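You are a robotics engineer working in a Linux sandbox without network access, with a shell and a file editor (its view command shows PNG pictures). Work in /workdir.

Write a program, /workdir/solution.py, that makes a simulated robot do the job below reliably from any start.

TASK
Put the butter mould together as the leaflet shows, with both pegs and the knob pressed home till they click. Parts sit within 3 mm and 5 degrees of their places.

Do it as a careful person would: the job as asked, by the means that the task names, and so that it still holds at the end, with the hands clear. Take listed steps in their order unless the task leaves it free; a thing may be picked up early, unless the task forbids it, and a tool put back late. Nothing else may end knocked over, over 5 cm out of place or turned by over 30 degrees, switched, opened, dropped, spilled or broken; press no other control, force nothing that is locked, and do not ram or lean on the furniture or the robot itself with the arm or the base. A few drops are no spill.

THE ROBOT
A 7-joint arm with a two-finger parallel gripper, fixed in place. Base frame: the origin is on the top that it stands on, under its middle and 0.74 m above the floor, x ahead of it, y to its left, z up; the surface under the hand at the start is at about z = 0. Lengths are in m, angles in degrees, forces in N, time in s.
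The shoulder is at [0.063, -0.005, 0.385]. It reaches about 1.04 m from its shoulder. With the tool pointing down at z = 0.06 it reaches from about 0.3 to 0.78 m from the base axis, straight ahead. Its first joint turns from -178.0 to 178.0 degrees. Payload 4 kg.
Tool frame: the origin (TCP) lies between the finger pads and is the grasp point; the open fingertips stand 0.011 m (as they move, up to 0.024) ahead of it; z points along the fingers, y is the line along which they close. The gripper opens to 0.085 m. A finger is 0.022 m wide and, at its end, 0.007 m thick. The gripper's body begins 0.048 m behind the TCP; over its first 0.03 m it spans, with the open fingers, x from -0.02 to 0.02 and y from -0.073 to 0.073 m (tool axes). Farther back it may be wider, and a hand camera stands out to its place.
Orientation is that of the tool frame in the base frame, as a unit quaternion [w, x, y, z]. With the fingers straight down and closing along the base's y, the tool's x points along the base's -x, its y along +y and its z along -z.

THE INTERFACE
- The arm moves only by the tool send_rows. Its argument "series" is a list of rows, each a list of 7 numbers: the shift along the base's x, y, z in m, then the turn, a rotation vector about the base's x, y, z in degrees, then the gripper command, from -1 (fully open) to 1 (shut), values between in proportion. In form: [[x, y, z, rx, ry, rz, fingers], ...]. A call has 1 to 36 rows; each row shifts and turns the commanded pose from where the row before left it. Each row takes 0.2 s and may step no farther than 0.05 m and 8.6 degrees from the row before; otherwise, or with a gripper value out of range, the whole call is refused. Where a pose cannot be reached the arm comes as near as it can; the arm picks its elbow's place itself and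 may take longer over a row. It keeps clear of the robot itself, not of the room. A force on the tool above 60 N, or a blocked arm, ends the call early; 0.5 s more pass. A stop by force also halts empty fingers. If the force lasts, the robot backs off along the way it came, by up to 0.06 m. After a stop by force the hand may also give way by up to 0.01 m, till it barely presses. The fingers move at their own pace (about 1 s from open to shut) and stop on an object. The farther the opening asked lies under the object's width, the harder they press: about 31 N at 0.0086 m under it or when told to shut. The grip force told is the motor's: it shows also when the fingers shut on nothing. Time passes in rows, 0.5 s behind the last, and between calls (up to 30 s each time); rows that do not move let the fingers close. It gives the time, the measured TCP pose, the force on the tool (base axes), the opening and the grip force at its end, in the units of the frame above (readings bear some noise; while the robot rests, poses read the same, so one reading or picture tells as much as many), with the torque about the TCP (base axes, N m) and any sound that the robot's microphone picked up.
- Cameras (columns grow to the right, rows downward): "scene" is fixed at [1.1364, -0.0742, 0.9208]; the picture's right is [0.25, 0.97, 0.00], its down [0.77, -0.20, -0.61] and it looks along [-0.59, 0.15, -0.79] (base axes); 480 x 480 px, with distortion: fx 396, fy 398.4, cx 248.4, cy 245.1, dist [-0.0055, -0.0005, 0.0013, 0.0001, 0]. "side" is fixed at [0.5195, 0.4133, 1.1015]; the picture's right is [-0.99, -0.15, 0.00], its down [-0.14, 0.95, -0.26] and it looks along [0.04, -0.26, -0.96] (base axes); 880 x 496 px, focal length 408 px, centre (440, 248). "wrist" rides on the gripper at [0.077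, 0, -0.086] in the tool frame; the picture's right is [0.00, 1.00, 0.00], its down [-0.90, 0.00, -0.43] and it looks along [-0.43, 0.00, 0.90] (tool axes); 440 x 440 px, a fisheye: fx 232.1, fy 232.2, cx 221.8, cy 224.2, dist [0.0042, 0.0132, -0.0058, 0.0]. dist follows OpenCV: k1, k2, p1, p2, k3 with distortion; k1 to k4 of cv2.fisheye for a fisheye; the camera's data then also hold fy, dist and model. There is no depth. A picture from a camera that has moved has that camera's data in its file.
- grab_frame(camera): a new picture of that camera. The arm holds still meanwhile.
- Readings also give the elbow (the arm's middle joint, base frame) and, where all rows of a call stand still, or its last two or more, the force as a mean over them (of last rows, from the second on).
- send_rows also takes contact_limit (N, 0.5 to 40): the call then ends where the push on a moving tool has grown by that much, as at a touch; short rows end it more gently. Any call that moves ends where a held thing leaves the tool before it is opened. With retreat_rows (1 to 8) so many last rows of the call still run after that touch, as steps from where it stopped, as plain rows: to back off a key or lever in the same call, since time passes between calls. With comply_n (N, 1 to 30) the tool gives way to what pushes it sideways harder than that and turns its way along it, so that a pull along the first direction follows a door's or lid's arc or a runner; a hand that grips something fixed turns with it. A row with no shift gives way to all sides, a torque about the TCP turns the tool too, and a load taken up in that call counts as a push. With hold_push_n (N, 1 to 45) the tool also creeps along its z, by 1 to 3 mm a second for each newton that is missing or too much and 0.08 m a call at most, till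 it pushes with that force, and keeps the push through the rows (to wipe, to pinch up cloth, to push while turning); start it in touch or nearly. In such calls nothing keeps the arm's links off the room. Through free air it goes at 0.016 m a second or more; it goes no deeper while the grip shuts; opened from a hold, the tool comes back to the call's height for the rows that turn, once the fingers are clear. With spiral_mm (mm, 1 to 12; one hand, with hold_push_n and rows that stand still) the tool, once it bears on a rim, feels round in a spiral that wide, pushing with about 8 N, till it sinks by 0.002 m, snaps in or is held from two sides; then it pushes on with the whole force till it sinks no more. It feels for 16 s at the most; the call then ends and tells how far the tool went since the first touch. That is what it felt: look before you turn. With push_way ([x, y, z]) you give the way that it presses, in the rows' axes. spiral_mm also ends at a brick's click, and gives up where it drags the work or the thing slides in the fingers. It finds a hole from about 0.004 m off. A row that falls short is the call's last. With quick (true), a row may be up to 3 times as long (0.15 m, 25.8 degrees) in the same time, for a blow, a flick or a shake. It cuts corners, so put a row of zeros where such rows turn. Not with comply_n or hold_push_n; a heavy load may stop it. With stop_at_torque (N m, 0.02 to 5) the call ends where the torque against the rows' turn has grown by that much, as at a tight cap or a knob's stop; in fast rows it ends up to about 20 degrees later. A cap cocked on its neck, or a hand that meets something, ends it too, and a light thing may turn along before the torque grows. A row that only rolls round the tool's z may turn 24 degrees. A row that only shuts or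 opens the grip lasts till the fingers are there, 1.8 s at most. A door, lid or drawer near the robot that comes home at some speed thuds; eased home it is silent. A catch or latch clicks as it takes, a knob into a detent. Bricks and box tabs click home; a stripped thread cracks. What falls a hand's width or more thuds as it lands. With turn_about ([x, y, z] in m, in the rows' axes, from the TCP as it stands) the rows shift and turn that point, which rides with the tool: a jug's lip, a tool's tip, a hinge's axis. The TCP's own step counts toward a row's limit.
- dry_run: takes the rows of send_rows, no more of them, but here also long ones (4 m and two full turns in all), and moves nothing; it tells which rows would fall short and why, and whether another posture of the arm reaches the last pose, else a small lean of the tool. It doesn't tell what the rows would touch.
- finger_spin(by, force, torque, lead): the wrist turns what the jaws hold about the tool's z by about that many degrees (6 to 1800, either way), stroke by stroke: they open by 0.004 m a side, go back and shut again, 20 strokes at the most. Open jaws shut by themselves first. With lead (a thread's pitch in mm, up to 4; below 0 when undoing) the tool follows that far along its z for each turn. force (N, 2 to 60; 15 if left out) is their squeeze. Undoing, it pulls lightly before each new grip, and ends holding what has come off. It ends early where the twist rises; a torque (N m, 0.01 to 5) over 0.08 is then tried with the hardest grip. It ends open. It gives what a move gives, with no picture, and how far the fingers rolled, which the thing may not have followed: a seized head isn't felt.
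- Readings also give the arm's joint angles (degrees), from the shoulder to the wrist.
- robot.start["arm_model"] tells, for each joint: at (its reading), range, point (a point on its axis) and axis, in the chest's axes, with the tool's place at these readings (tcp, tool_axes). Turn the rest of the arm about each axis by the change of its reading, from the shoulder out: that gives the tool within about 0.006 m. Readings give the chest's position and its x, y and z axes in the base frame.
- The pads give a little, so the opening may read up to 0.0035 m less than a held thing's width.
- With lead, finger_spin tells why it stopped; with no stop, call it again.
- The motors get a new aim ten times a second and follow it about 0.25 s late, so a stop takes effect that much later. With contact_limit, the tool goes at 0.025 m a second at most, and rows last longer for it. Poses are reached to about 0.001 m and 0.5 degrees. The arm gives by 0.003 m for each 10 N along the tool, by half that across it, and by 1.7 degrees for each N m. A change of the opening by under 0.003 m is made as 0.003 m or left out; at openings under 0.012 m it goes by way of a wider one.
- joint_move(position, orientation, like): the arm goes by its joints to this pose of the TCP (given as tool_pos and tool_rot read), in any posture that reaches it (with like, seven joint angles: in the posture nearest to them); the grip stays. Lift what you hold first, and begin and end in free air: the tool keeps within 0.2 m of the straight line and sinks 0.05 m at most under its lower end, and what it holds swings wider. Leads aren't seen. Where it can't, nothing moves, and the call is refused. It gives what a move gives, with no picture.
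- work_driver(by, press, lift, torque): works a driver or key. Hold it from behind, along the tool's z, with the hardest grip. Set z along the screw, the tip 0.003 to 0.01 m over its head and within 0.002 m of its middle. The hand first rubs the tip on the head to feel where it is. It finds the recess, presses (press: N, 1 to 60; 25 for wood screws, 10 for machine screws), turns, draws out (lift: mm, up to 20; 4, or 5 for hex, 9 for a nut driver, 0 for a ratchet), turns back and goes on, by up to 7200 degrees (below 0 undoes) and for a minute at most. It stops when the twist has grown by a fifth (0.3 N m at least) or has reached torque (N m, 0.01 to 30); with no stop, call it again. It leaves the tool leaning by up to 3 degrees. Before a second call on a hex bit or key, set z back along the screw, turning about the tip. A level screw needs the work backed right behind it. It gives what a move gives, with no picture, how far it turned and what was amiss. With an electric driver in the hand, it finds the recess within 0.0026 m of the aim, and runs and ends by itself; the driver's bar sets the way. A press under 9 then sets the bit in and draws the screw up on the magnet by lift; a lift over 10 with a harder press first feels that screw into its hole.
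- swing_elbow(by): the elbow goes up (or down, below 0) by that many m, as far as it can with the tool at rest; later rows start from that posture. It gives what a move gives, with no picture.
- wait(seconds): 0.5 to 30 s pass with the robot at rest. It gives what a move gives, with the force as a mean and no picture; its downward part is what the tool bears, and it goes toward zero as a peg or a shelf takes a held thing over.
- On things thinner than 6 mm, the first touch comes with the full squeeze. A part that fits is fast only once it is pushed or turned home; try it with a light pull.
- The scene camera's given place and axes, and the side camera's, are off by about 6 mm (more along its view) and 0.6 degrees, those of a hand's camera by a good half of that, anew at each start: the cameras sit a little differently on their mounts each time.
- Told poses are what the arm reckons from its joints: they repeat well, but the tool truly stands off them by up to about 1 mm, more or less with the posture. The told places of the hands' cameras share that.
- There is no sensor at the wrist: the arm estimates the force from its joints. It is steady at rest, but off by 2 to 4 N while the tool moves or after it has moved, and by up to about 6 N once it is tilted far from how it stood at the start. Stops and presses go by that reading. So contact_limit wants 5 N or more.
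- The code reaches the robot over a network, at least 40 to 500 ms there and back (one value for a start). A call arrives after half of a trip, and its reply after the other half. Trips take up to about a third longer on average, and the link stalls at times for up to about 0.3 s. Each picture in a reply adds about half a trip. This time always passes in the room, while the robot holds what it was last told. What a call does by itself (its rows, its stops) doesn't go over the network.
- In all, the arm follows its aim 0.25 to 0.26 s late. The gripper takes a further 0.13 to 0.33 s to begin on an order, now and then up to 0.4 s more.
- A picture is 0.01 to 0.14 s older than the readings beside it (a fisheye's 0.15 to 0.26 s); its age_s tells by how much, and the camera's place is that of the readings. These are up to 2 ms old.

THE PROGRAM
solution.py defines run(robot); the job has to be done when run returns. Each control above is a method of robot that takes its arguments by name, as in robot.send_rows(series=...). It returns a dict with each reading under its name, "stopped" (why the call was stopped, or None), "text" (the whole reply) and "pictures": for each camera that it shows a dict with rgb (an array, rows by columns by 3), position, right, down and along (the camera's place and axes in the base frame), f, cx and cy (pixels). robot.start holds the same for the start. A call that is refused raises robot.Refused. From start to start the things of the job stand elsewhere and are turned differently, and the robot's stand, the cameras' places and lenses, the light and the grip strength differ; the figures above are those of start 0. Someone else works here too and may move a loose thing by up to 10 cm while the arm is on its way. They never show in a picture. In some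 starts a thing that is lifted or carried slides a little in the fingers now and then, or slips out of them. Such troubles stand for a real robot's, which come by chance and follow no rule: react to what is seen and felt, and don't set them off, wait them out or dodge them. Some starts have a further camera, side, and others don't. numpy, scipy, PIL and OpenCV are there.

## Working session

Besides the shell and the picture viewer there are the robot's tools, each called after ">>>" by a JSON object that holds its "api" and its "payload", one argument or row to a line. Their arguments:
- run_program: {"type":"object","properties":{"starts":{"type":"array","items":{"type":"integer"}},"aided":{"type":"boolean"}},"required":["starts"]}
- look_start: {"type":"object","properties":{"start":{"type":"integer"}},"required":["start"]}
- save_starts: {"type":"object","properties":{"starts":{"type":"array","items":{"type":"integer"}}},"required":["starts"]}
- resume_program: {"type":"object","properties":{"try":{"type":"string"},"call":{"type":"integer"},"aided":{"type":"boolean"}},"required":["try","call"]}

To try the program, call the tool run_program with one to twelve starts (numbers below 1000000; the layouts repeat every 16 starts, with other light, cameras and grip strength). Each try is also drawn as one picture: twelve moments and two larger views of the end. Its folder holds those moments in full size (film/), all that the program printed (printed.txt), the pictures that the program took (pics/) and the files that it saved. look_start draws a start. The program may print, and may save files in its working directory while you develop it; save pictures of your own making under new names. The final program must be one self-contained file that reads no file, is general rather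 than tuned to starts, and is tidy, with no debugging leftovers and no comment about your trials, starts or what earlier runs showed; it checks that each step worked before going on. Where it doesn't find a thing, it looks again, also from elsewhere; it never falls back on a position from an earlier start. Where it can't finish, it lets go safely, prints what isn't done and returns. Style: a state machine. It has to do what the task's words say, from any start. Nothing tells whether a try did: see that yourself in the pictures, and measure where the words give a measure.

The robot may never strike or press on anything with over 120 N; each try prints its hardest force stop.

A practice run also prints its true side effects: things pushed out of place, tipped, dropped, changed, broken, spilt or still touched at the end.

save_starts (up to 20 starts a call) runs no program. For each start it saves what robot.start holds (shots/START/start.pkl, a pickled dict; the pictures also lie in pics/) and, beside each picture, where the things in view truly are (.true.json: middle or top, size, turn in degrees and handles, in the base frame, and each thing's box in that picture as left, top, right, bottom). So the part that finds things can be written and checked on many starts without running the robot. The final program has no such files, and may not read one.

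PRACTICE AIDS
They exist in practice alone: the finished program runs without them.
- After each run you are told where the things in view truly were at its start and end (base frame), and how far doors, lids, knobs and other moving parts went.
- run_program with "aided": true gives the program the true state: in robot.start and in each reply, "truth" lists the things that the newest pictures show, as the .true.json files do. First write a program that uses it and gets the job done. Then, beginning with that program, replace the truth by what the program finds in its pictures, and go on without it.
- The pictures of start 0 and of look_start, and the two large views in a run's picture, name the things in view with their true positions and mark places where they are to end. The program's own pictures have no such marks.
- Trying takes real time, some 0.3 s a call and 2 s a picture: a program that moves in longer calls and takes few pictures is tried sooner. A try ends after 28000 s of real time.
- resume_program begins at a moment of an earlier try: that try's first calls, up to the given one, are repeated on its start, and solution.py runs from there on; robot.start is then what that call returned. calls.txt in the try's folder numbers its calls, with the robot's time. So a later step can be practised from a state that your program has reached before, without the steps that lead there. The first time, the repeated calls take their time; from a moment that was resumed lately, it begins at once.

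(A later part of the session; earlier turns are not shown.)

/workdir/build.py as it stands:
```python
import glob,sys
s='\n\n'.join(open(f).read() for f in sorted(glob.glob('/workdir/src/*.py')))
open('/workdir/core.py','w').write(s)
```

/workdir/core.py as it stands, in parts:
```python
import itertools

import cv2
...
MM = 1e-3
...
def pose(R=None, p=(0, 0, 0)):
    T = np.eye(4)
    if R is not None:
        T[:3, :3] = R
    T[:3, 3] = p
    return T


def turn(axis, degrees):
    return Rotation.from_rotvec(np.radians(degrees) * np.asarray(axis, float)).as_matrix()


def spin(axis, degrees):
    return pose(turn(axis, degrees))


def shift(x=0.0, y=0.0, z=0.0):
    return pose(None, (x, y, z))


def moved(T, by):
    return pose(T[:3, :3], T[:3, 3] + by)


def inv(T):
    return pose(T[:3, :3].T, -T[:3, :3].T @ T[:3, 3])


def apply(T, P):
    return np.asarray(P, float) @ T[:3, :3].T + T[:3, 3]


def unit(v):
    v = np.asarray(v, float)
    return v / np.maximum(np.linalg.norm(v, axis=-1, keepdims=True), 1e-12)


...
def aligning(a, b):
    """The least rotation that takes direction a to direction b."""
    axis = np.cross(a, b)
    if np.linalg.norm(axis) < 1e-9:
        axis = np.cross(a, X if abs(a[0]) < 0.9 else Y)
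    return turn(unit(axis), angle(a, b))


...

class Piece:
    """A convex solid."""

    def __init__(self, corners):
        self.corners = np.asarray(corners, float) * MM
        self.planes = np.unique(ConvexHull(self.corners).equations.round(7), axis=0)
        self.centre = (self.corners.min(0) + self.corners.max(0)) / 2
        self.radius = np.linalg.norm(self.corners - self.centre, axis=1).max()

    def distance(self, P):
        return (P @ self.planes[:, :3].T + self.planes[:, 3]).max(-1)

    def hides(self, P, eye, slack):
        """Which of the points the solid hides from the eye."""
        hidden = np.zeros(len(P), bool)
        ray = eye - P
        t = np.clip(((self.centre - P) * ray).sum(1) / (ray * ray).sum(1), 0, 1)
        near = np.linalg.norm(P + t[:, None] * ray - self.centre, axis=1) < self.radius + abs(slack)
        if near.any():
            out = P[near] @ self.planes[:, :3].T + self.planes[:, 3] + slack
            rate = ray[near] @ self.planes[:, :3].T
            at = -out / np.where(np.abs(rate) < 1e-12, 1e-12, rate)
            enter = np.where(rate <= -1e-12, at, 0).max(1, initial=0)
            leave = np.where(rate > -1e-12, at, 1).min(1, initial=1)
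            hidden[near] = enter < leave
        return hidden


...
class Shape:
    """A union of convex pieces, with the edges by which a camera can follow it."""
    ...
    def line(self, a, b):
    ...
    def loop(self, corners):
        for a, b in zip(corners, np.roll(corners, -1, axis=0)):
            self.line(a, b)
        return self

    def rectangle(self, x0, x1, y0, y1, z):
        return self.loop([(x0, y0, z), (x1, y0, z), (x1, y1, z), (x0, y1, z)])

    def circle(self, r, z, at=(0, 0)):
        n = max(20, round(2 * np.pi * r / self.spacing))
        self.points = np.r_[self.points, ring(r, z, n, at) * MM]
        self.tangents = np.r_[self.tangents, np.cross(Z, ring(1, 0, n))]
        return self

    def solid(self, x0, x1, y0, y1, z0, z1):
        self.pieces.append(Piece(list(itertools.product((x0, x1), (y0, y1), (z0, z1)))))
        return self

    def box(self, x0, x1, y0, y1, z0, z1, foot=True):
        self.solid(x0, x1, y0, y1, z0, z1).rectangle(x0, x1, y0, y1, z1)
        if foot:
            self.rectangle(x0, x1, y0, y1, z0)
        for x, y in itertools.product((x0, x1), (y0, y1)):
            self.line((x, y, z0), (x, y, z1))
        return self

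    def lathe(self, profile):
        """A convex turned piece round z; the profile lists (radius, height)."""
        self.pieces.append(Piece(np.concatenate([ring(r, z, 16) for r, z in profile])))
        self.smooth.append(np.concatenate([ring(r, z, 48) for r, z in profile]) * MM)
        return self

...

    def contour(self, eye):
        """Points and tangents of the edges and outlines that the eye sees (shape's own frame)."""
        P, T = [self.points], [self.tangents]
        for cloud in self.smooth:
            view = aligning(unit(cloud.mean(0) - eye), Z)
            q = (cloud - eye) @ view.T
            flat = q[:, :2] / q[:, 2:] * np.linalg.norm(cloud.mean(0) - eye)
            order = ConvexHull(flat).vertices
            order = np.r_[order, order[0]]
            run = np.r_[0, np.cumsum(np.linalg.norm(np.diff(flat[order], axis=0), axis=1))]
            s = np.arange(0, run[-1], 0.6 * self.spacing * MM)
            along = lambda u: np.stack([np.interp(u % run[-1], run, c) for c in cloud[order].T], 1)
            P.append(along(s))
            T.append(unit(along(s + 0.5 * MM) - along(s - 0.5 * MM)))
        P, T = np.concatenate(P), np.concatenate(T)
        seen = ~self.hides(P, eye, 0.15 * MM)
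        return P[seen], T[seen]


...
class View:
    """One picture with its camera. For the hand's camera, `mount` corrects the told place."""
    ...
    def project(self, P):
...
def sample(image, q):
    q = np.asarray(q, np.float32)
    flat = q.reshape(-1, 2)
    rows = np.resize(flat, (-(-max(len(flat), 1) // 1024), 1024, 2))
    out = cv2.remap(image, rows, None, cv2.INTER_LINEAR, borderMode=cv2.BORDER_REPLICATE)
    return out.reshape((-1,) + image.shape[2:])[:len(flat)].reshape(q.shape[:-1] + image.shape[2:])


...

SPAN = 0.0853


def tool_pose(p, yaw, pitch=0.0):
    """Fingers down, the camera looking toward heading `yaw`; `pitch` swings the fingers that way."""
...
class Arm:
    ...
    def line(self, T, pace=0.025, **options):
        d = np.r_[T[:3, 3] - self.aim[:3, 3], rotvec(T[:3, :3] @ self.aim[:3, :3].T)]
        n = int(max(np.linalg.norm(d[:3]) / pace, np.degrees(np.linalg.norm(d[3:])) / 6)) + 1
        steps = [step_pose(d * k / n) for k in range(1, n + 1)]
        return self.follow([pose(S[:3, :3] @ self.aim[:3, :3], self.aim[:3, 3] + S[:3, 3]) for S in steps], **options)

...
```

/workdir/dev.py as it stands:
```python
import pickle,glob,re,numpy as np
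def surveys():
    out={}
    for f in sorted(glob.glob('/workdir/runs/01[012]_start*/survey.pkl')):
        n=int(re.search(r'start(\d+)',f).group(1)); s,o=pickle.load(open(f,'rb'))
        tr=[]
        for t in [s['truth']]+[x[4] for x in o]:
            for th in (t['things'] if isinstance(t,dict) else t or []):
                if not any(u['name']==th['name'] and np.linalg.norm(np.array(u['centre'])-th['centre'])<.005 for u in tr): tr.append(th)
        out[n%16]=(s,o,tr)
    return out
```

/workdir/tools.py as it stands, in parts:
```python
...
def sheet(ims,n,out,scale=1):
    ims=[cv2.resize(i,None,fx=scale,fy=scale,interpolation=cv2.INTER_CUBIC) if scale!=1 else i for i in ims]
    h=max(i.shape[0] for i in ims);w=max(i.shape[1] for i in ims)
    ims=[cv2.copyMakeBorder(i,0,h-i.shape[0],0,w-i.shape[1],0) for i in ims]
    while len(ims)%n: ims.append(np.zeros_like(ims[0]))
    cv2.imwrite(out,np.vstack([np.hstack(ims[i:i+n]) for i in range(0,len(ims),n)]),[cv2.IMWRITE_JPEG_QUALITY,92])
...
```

View /workdir/v/a.jpg

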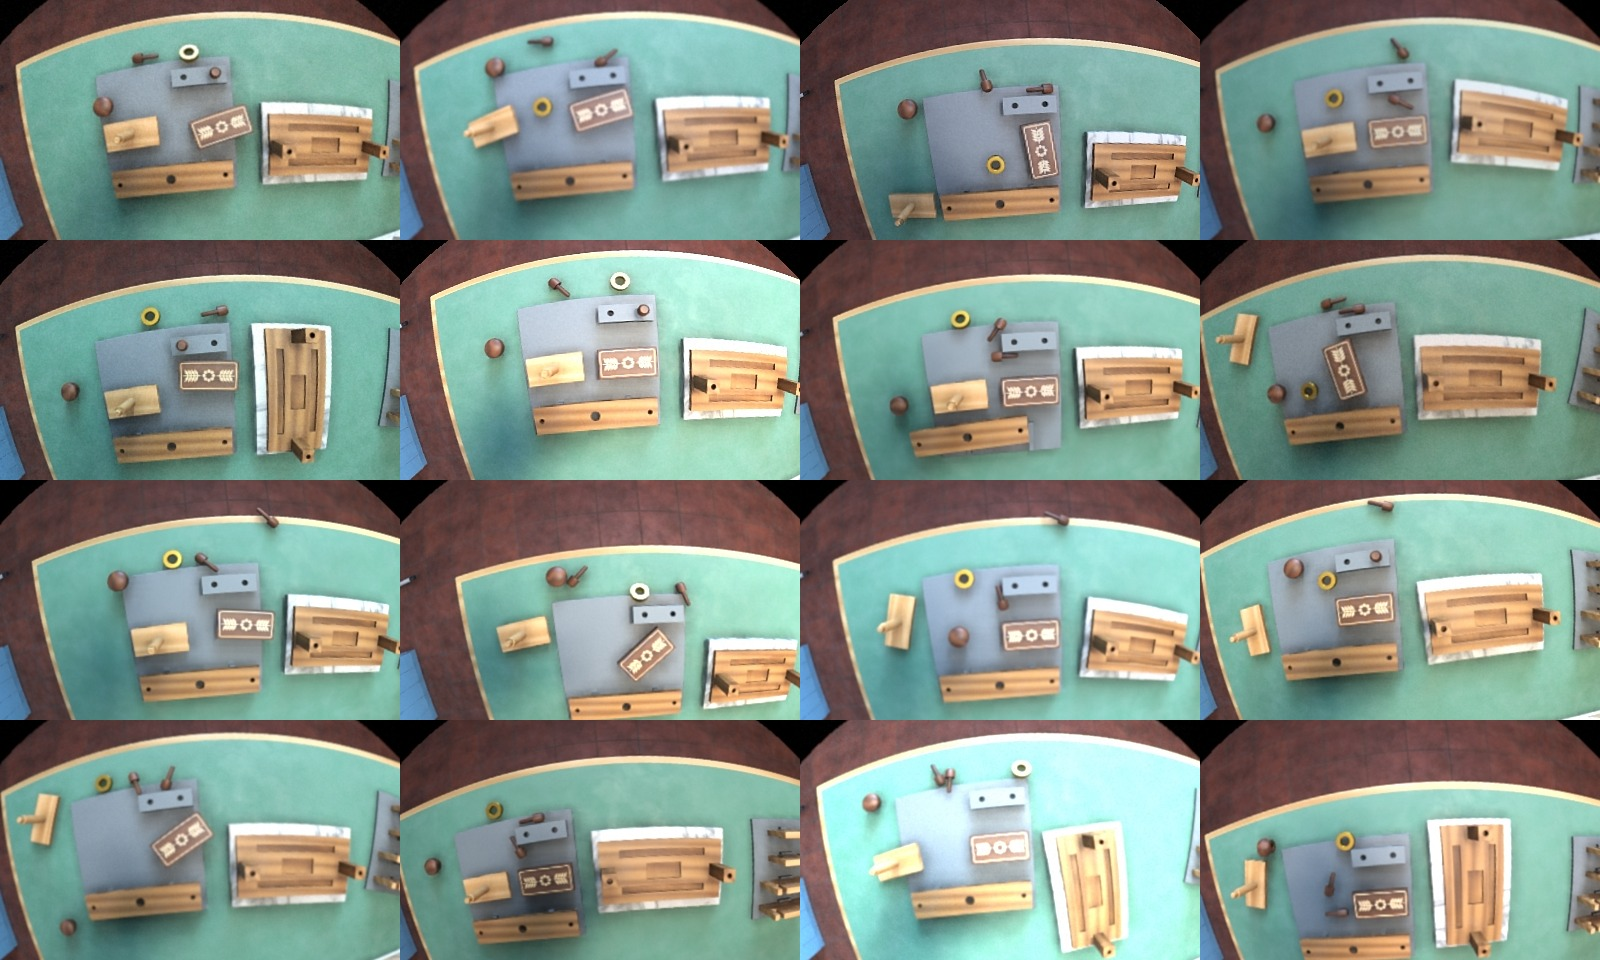

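```bash
cd /workdir; cat > src/20_parts.py <<'EOF'
# ---------------------------------------------------------------- the things of the job

class Kind:
    """What is known of a sort of thing: shape, colour, how it can lie and where the jaws can take it.

    `rests` are the directions of its own frame that may point up, the usual ones first. `holds` are
    (closing axis, width, point between the pads, awkwardness). `flips` are the axes of half turns
    about its middle that leave it as it was; a `round` thing is the same at any turn about its z.
    """

    def __init__(self, name, shape, colour, rests=(Z,), holds=(), flips=(), round=False):
        self.name, self.shape, self.colour, self.holds, self.round = name, shape, colour, holds, round
        self.corners = np.concatenate([piece.corners for piece in shape.pieces])
        self.middle = (self.corners.min(0) + self.corners.max(0)) / 2
        self.radius = np.linalg.norm(self.corners - self.middle, axis=1).max()
        self.skin = shape.skin(5 * MM if self.radius > 0.03 else 3 * MM)
        self.flips = [np.eye(4)] + [shift(*self.middle) @ spin(axis, 180) @ shift(*-self.middle) for axis in flips]
        self.rests = []
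        for up in rests:
            T = pose(aligning(unit(up), Z))
            self.rests.append(moved(T, -np.r_[apply(T, self.middle)[:2], apply(T, self.corners)[:, 2].min()]))


class Thing:
    """One thing in the room; T is its pose, or None while it is not found."""

    def __init__(self, kind, T=None):
        self.kind, self.T = kind, T

    @property
    def middle(self):
        return apply(self.T, self.kind.middle)

    def distance(self, P):
        return self.kind.shape.distance(apply(inv(self.T), P))


def base_shape():
    shape = Shape().box(-119.7, 119.7, -74.9, 74.9, 0, 19, foot=False).box(-109.75, 109.75, -54.8, 54.8, 19, 32)
    shape.rectangle(-30.6, 30.6, -14.3, 14.3, 32)
    for k in (-1, 1):
        shape.rectangle(-75.3, 75.3, k * 25.6, k * 38.3, 32)
        shape.box(k * 96 - 10.8, k * 96 + 10.8, -10.8, 10.8, 32, 90).circle(3.9, 90, (k * 96, 0))
    return shape


def wall_shape(length, height, notch, root, notches_up):
    inner, outer = notch
    level = (lambda z: z) if notches_up else (lambda z: height - z)
    half = [(length, 0), (length, height), (outer, height), (outer, root), (inner, root), (inner, height)]
    outline = [(x, level(z)) for x, z in half] + [(-x, level(z)) for x, z in half[::-1]]
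    shape = Shape()
    for y in (-5.9, 5.9):
        shape.loop([(x, y, z) for x, z in outline])
    for x, z in outline:
        shape.line((x, -5.9, z), (x, 5.9, z))
    shape.solid(-length, length, -5.9, 5.9, level(0), level(root)).solid(-inner, inner, -5.9, 5.9, 0, height)
    return shape.solid(outer, length, -5.9, 5.9, 0, height).solid(-length, -outer, -5.9, 5.9, 0, height)


def board_shape():
    shape = Shape().box(-120, 120, -120, 120, 0, 8, foot=False).box(-110, -20, -100, -70, 8, 26, foot=False)
    return shape.circle(4.5, 26, (-90, -85)).circle(4.5, 26, (-40, -85))


def leaflet_shape():
    shape = Shape(10).loop([(-210, -96, 0), (210, -96, 0), (210, 39, 265), (-210, 39, 265)])
    shape.pieces.append(Piece([(x, y, z) for x in (-210, 210) for y, z in ((-96, 0), (39, 265), (96, 0))]))
    return shape


BASE = Kind("base", base_shape(), "beech", flips=[Z])
RACK = Kind("slotted board", Shape().box(-90, 90, -110, 110, 0, 8, foot=False), "slate", flips=[Z])
BOARD = Kind("butter board", board_shape(), "slate")
LEAFLET = Kind("leaflet", leaflet_shape(), "white")
BLOCK = Kind("carved block", Shape().box(-49.4, 49.4, -25.4, 25.4, 8, 20).solid(-30, 30, -14, 14, 0, 8), "walnut",
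             rests=[Z, -Z, Y, X], flips=[Z],
             holds=[(Y, 51, (0, 0, 14), 0), (Y, 51, (25, 0, 14), 1), (Y, 51, (-25, 0, 14), 1)])
LONG_SIDE = Kind("long side", wall_shape(74.6, 64, (49.4, 62.6), 34.5, True), "beech", rests=[Z, Y, -Z, X], flips=[Z],
                 holds=[(Y, 12, (0, 0, 50), 0), (Y, 12, (0, 0, 14), 1), (Y, 12, (35, 0, 45), 2), (Y, 12, (-35, 0, 45), 2),
                        (Z, 64, (0, 0, 32), 1), (Z, 64, (35, 0, 32), 1), (Z, 64, (-35, 0, 32), 1)])
SHORT_END = Kind("short end", wall_shape(51.5, 58, (25.3, 38.8), 28, False), "beech", rests=[Z, Y, -Z, X], flips=[Z],
                 holds=[(Y, 12, (0, 0, 46), 0), (Y, 12, (0, 0, 14), 1), (Y, 12, (14, 0, 44), 2), (Y, 12, (-14, 0, 44), 2),
                        (Z, 58, (0, 0, 29), 1), (Z, 58, (14, 0, 29), 1), (Z, 58, (-14, 0, 29), 1)])
PLUNGER = Kind("plunger", Shape().box(-49.4, 49.4, -25.4, 25.4, 0, 10).lathe([(8, 10), (8, 75), (7, 76)])
               .lathe([(5, 76), (5, 86), (4, 87)]), "beech", rests=[Z, (0, 1, -0.27), (1, 0, -0.58)], flips=[Z],
               holds=[(X, 16, (0, 0, 62), 0), (Y, 16, (0, 0, 62), 0), (Y, 51, (30, 0, 5), 4), (Y, 51, (-30, 0, 5), 4)])
YOKE = Kind("yoke", Shape().box(-109.8, 109.8, -24.9, 24.9, 0, 12).circle(8.1, 12).circle(8.1, 0)
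            .circle(4, 12, (96, 0)).circle(4, 12, (-96, 0)).circle(4, 0, (96, 0)).circle(4, 0, (-96, 0)), "beech",
            rests=[Z, Y], flips=[X, Y, Z],
            holds=[(Y, 50, (0, 0, 6), 0), (Y, 50, (25, 0, 6), 2), (Y, 50, (-25, 0, 6), 2), (Z, 12, (22, 0, 6), 2)])
PEG = Kind("peg", Shape(2).lathe([(2.6, 0), (4.05, 2), (4.05, 27.3)])
           .lathe([(8.4, 27.3), (9, 27.9), (9, 38.2), (7.8, 42), (5.3, 44.8)]), "walnut", rests=[X, Z, -Z], round=True,
           holds=[(Y, 18, (0, 0, 33), 0), (Y, 8, (0, 0, 14), 3), (Z, 45, (0, 0, 22.4), 2)])
COLLAR = Kind("collar", Shape(2).lathe([(15.2, 0), (15.9, 0.7), (15.9, 11.3), (15.2, 12)]).circle(8.5, 12).circle(8.5, 0),
              "brass", rests=[Z, X], flips=[X], round=True, holds=[(Y, 32, (0, 0, 6), 0), (Z, 12, (0, 0, 6), 2)])
KNOB = Kind("knob", Shape(2).lathe([(12.4, 0), (12.4, 2.5), (11, 6)])
            .lathe([(11, 6), (16.8, 12), (17.8, 17.7), (17.6, 22), (15, 26), (8, 28.5), (1, 29)]), "walnut",
            rests=[Z, (1, 0, 0.29), -Z], round=True, holds=[(Y, 35.6, (0, 0, 18), 0), (Z, 29, (0, 0, 14.5), 3)])


# ---------------------------------------------------------------- the hand

SPAN = 0.0853


def fingertip(opening):
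    """How far the fingertips stand ahead of the TCP."""
    return np.sqrt(0.0575 ** 2 - (0.037 - (SPAN - opening) / 2) ** 2) - 0.033


@functools.lru_cache(maxsize=None)
def hand(opening_mm):
    """The gripper with its camera and wrist in the tool frame: its shape, and points all over its skin."""
    u, t = opening_mm / 2, fingertip(opening_mm * MM) / MM
    outlines = [(11, [(u, t), (u + 7, t), (u + 7, t - 38), (u, t - 38)]),
                (14, [(u, t - 36), (u + 7, t - 19), (u + 16, t - 28), (u + 32, t - 47), (u + 32, t - 57), (u, t - 51)]),
                (20, [(u + 1, t - 40), (u + 14, t - 40), (6, -80), (20, -84)]),
                (14, [(u + 17, t - 51), (u + 32, t - 51), (u / 4 + 60, -u / 2 - 72), (30, -92), (24, -75)])]
    shape = Shape()
    for half, outline in outlines:
        for side in (-1, 1):
            shape.pieces.append(Piece([(x, side * y, z) for x in (-half, half) for y, z in outline]))
    shape.pieces.append(Piece([(x * a, y * b, z) for a, b, z in ((20, 40, -63), (38, 43, -100), (40, 43, -150))
                               for x in (-1, 1) for y in (-1, 1)]))
    sight = copy.deepcopy(shape)
    shape.lathe([(50, -330), (50, -150)]).solid(30, 115, -24, 24, -130, -72).solid(30, 88, -48, 48, -185, -135)
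    skin = [piece.skin(spacing * MM) for piece, spacing in zip(shape.pieces, [3.5] * 2 + [7] * 2 + [14] * 5 + [22] * 3)]
    return sight, np.concatenate(skin)
EOF
python - <<'EOF'
import re
p='/workdir/src/10_geom.py'; s=open(p).read()
s=s.replace("import itertools\n","import copy\nimport functools\nimport itertools\n")
s=s.replace('''    def hides(self, P, eye, slack):
        """Which of''','''    def skin(self, spacing):
        """Points about `spacing` apart all over the solid, its corners among them."""
        points = [self.corners]
        for a, b, c in self.corners[ConvexHull(self.corners).simplices]:
            n = int(max(np.linalg.norm([b - a, c - a, c - b], axis=1)) / spacing * 1.5) + 1
            i, j = np.triu_indices(n + 1)
            points.append(a + np.outer(i, b - a) / n + np.outer(n - j, c - a) / n)
        points = np.concatenate(points)
        rank = (np.abs(points @ self.planes[:, :3].T + self.planes[:, 3]) < 1e-6).sum(1)
        return thinned(points[np.argsort(-rank, kind="stable")], 0.75 * spacing)

    def hides(self, P, eye, slack):
        """Which of''')
s=s.replace('''class Piece:''','''def thinned(points, gap):
    """The points, less those that lie within `gap` of an earlier one that is kept."""
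    keep, tree = np.ones(len(points), bool), cKDTree(points)
    for i in range(len(points)):
        if keep[i]:
            keep[tree.query_ball_point(points[i], gap)] = False
            keep[i] = True
    return points[keep]


class Piece:''')
s=s.replace('''    def contour(self, eye):''','''    def skin(self, spacing):
        spacing = max(spacing, max(piece.radius for piece in self.pieces) / 16)
        points = np.concatenate([piece.skin(spacing) for piece in self.pieces])
        return points[self.distance(points) > -0.1 * MM]

    def contour(self, eye):''')
open(p,'w').write(s)
p='/workdir/src/40_arm.py'; s=open(p).read()
s=s.replace("SPAN = 0.0853\n\n\n",""); open(p,'w').write(s)
EOF
python build.py; cat > t1.py <<'EOF'
import time; t=time.time()
from core import *
import pickle,tools
print(time.time()-t,[len(k.skin) for k in (BASE,LEAFLET,BLOCK,LONG_SIDE,PLUNGER,YOKE,PEG,COLLAR,KNOB)]); t=time.time()
print(len(hand(50)[1]),time.time()-t)
S=pickle.load(open('runs/008_start3/shots.pkl','rb'))
print([(round(s[1],3),list(s[2])) for s in S])
ims=[];seen=set()
for T,w,pics in S:
    if 'wrist' not in pics or round(w,2) in seen: continue
    seen.add(round(w,2))
    v=View(pics['wrist']); im=cv2.resize((255*(v.rgb[...,::-1]/255.)**.6).astype(np.uint8),None,fx=1.5,fy=1.5)
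    for p in hand(round(w*1e3))[0].pieces:
        q=v.project(apply(T,p.skin(.003))); q=q[np.linalg.norm(q-220,axis=1)<400]
        cv2.polylines(im,[cv2.convexHull(((q+.5)*1.5).astype(np.int32))],True,(0,0,255),1)
    ims.append(im[330:])
tools.sheet(ims,2,'v/a.jpg')
EOF
python t1.py
```

```text
1.1228160858154297 [2040, 1385, 824, 1667, 787, 751, 276, 335, 491]
1259 0.029198646545410156
[(0.085, ['wrist', 'scene']), (0.051, ['wrist', 'scene']), (0.025, ['wrist', 'scene']), (0.012, ['wrist', 'scene']), (0.0, ['wrist', 'scene']), (0.085, ['scene']), (0.025, ['scene']), (0.0, ['scene'])]
```

View /workdir/v/a.jpg

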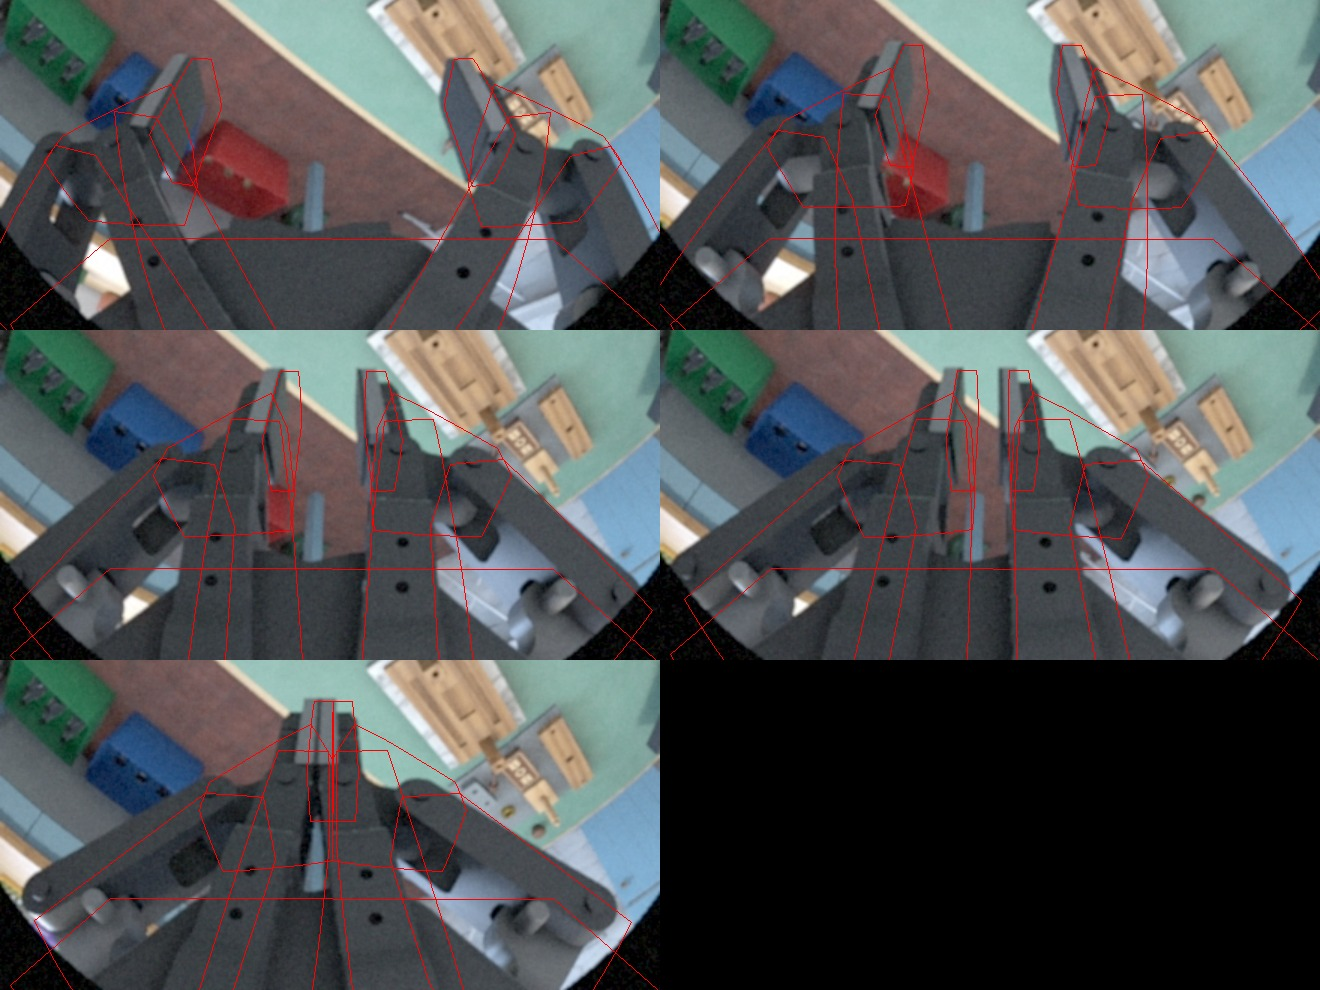

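```bash
cd /workdir; python - <<'EOF'
p='/workdir/src/20_parts.py'; s=open(p).read()
s=s.replace("(14, [(u, t - 36), (u + 7, t - 19), (u + 16, t - 28), (u + 32, t - 47), (u + 32, t - 57), (u, t - 51)]),",
"(14, [(u + 6, t - 12), (u + 13, t - 14), (u + 31, t - 45), (u + 31, t - 57), (u + 2, t - 51)]),")
s=s.replace("((20, 40, -63), (38, 43, -100), (40, 43, -150))","((22, 40, -60), (38, 43, -95), (40, 43, -150))")
open(p,'w').write(s)
EOF
python build.py; cat >> dev.py <<'EOF'
from core import *
NAMES={'butter mould base':BASE,'long side':LONG_SIDE,'short end':SHORT_END,'carved block':BLOCK,'plunger':PLUNGER,'yoke':YOKE,'stop collar':COLLAR,'yoke peg':PEG,'plunger knob':KNOB,'leaflet':LEAFLET,'slotted board':RACK,'butter board':BOARD}
def true_pose(t):
    k=NAMES[t['name']]; R=turn(Z,t['yaw'])
    mid=k.middle if k is not RACK else np.array([0,0,.009])
    return pose(R,np.array(t['centre'])-R@mid)
EOF
cat > t2.py <<'EOF'
from dev import *
import tools
S=surveys(); D={}
W=900; im=np.full((W,2*W,3),255,np.uint8)
cols={'beech':(0,140,255),'walnut':(0,0,160),'brass':(0,210,210),'slate':(120,120,120),'white':(255,0,255),'table':(0,160,0),'marble':(255,120,0),'block':(0,0,0)}
for k,(s,o,tr) in S.items():
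  for x in o[:5]:
    v=View(x[1]); img=v.image; top=img[20:230,60:380].reshape(-1,3)
    g=top[(top[:,1]>top[:,0]*1.15)&(top[:,1]>60)]; ref=np.median(g,0)
    if x is o[3]: print(k,ref.round(0),end='; ')
    for t in tr:
        K=NAMES[t['name']]; T=true_pose(t)
        if t['tilt']>3 and K is not PEG: continue
        if K is BASE: sets=[('beech',[(a,b,32) for a in (-60,0,60) for b in (-46,46)]),('marble',[(a,b,19) for a in (-60,0,60) for b in (-66,66)]),('table',[(a,b,0) for a in (-60,0,60) for b in (-120,)])]
        elif K is YOKE: sets=[('beech',[(a,0,12) for a in (-60,-30,30,60)])]
        elif K is PLUNGER: sets=[('beech',[(a,0,10) for a in (-35,35)])]
        elif K in(LONG_SIDE,SHORT_END): sets=[('beech',[(0,0,50),(20,0,30)])]
        elif K is KNOB: sets=[('walnut',[(0,0,20),(6,0,20),(-6,0,20),(0,6,20)])]
        elif K is BLOCK: sets=[('block',[(a,b,20) for a in (-40,-20,20,40) for b in (-17,17)])]
        elif K is COLLAR: sets=[('brass',[(12,0,12),(-12,0,12),(0,12,12),(0,-12,12)])]
        elif K is BOARD: sets=[('slate',[(0,-30,8),(-65,-85,26),(60,-40,8)])]
        elif K is RACK: sets=[('slate',[(70,100,8),(-70,100,8),(-70,-100,8)])]
        elif K is LEAFLET: sets=[('white',[(a,-90,12) for a in (-200,0,200)])]
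        else: continue
        for c,P in sets:
            q=v.project(apply(T,np.array(P)*MM)); q=q[(q[:,1]<235)&(np.abs(q[:,0]-222)<150)&(q[:,1]>30)]
            for rgb in sample(img,q):
                l=np.log((rgb+6)/(ref+6)); a=l[0]-l[1]; b=l[2]-l[1]
                cv2.circle(im,(int(100+a*550),int(200-b*450)),2,cols[c],-1)
                cv2.circle(im,(W+int(100+a*550),int(300-l[1]*300)),2,cols[c],-1)
for a in np.arange(0,1.5,.2):
    for o_ in (0,W): cv2.putText(im,'%.1f'%a,(o_+int(100+a*550)-10,W-5),0,.5,0); cv2.line(im,(o_+int(100+a*550),0),(o_+int(100+a*550),W-20),(220,220,220))
for b in np.arange(-1.4,.5,.2): cv2.putText(im,'%.1f'%b,(5,int(200-b*450)),0,.5,0); cv2.line(im,(45,int(200-b*450)),(W,int(200-b*450)),(220,220,220))
for b in np.arange(-1.8,1,.3): cv2.putText(im,'%.1f'%b,(W+5,int(300-b*300)),0,.5,0)
cv2.imwrite('v/a.png',cv2.resize(im,None,fx=.85,fy=.85,interpolation=cv2.INTER_AREA))
EOF
python t2.py
```

```text
0 [119. 173. 157.]; 1 [122. 179. 172.]; 2 [115. 160. 153.]; 3 [116. 161. 149.]; 4 [113. 167. 162.]; 5 [158. 214. 193.]; 6 [124. 180. 165.]; 7 [112. 156. 138.]; 8 [119. 177. 163.]; 9 [141. 196. 178.]; 10 [139. 205. 201.]; 11 [145. 201. 181.]; 12 [121. 175. 160.]; 13 [124. 174. 156.]; 14 [184. 254. 252.]; 15 [140. 196. 180.]; 
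```

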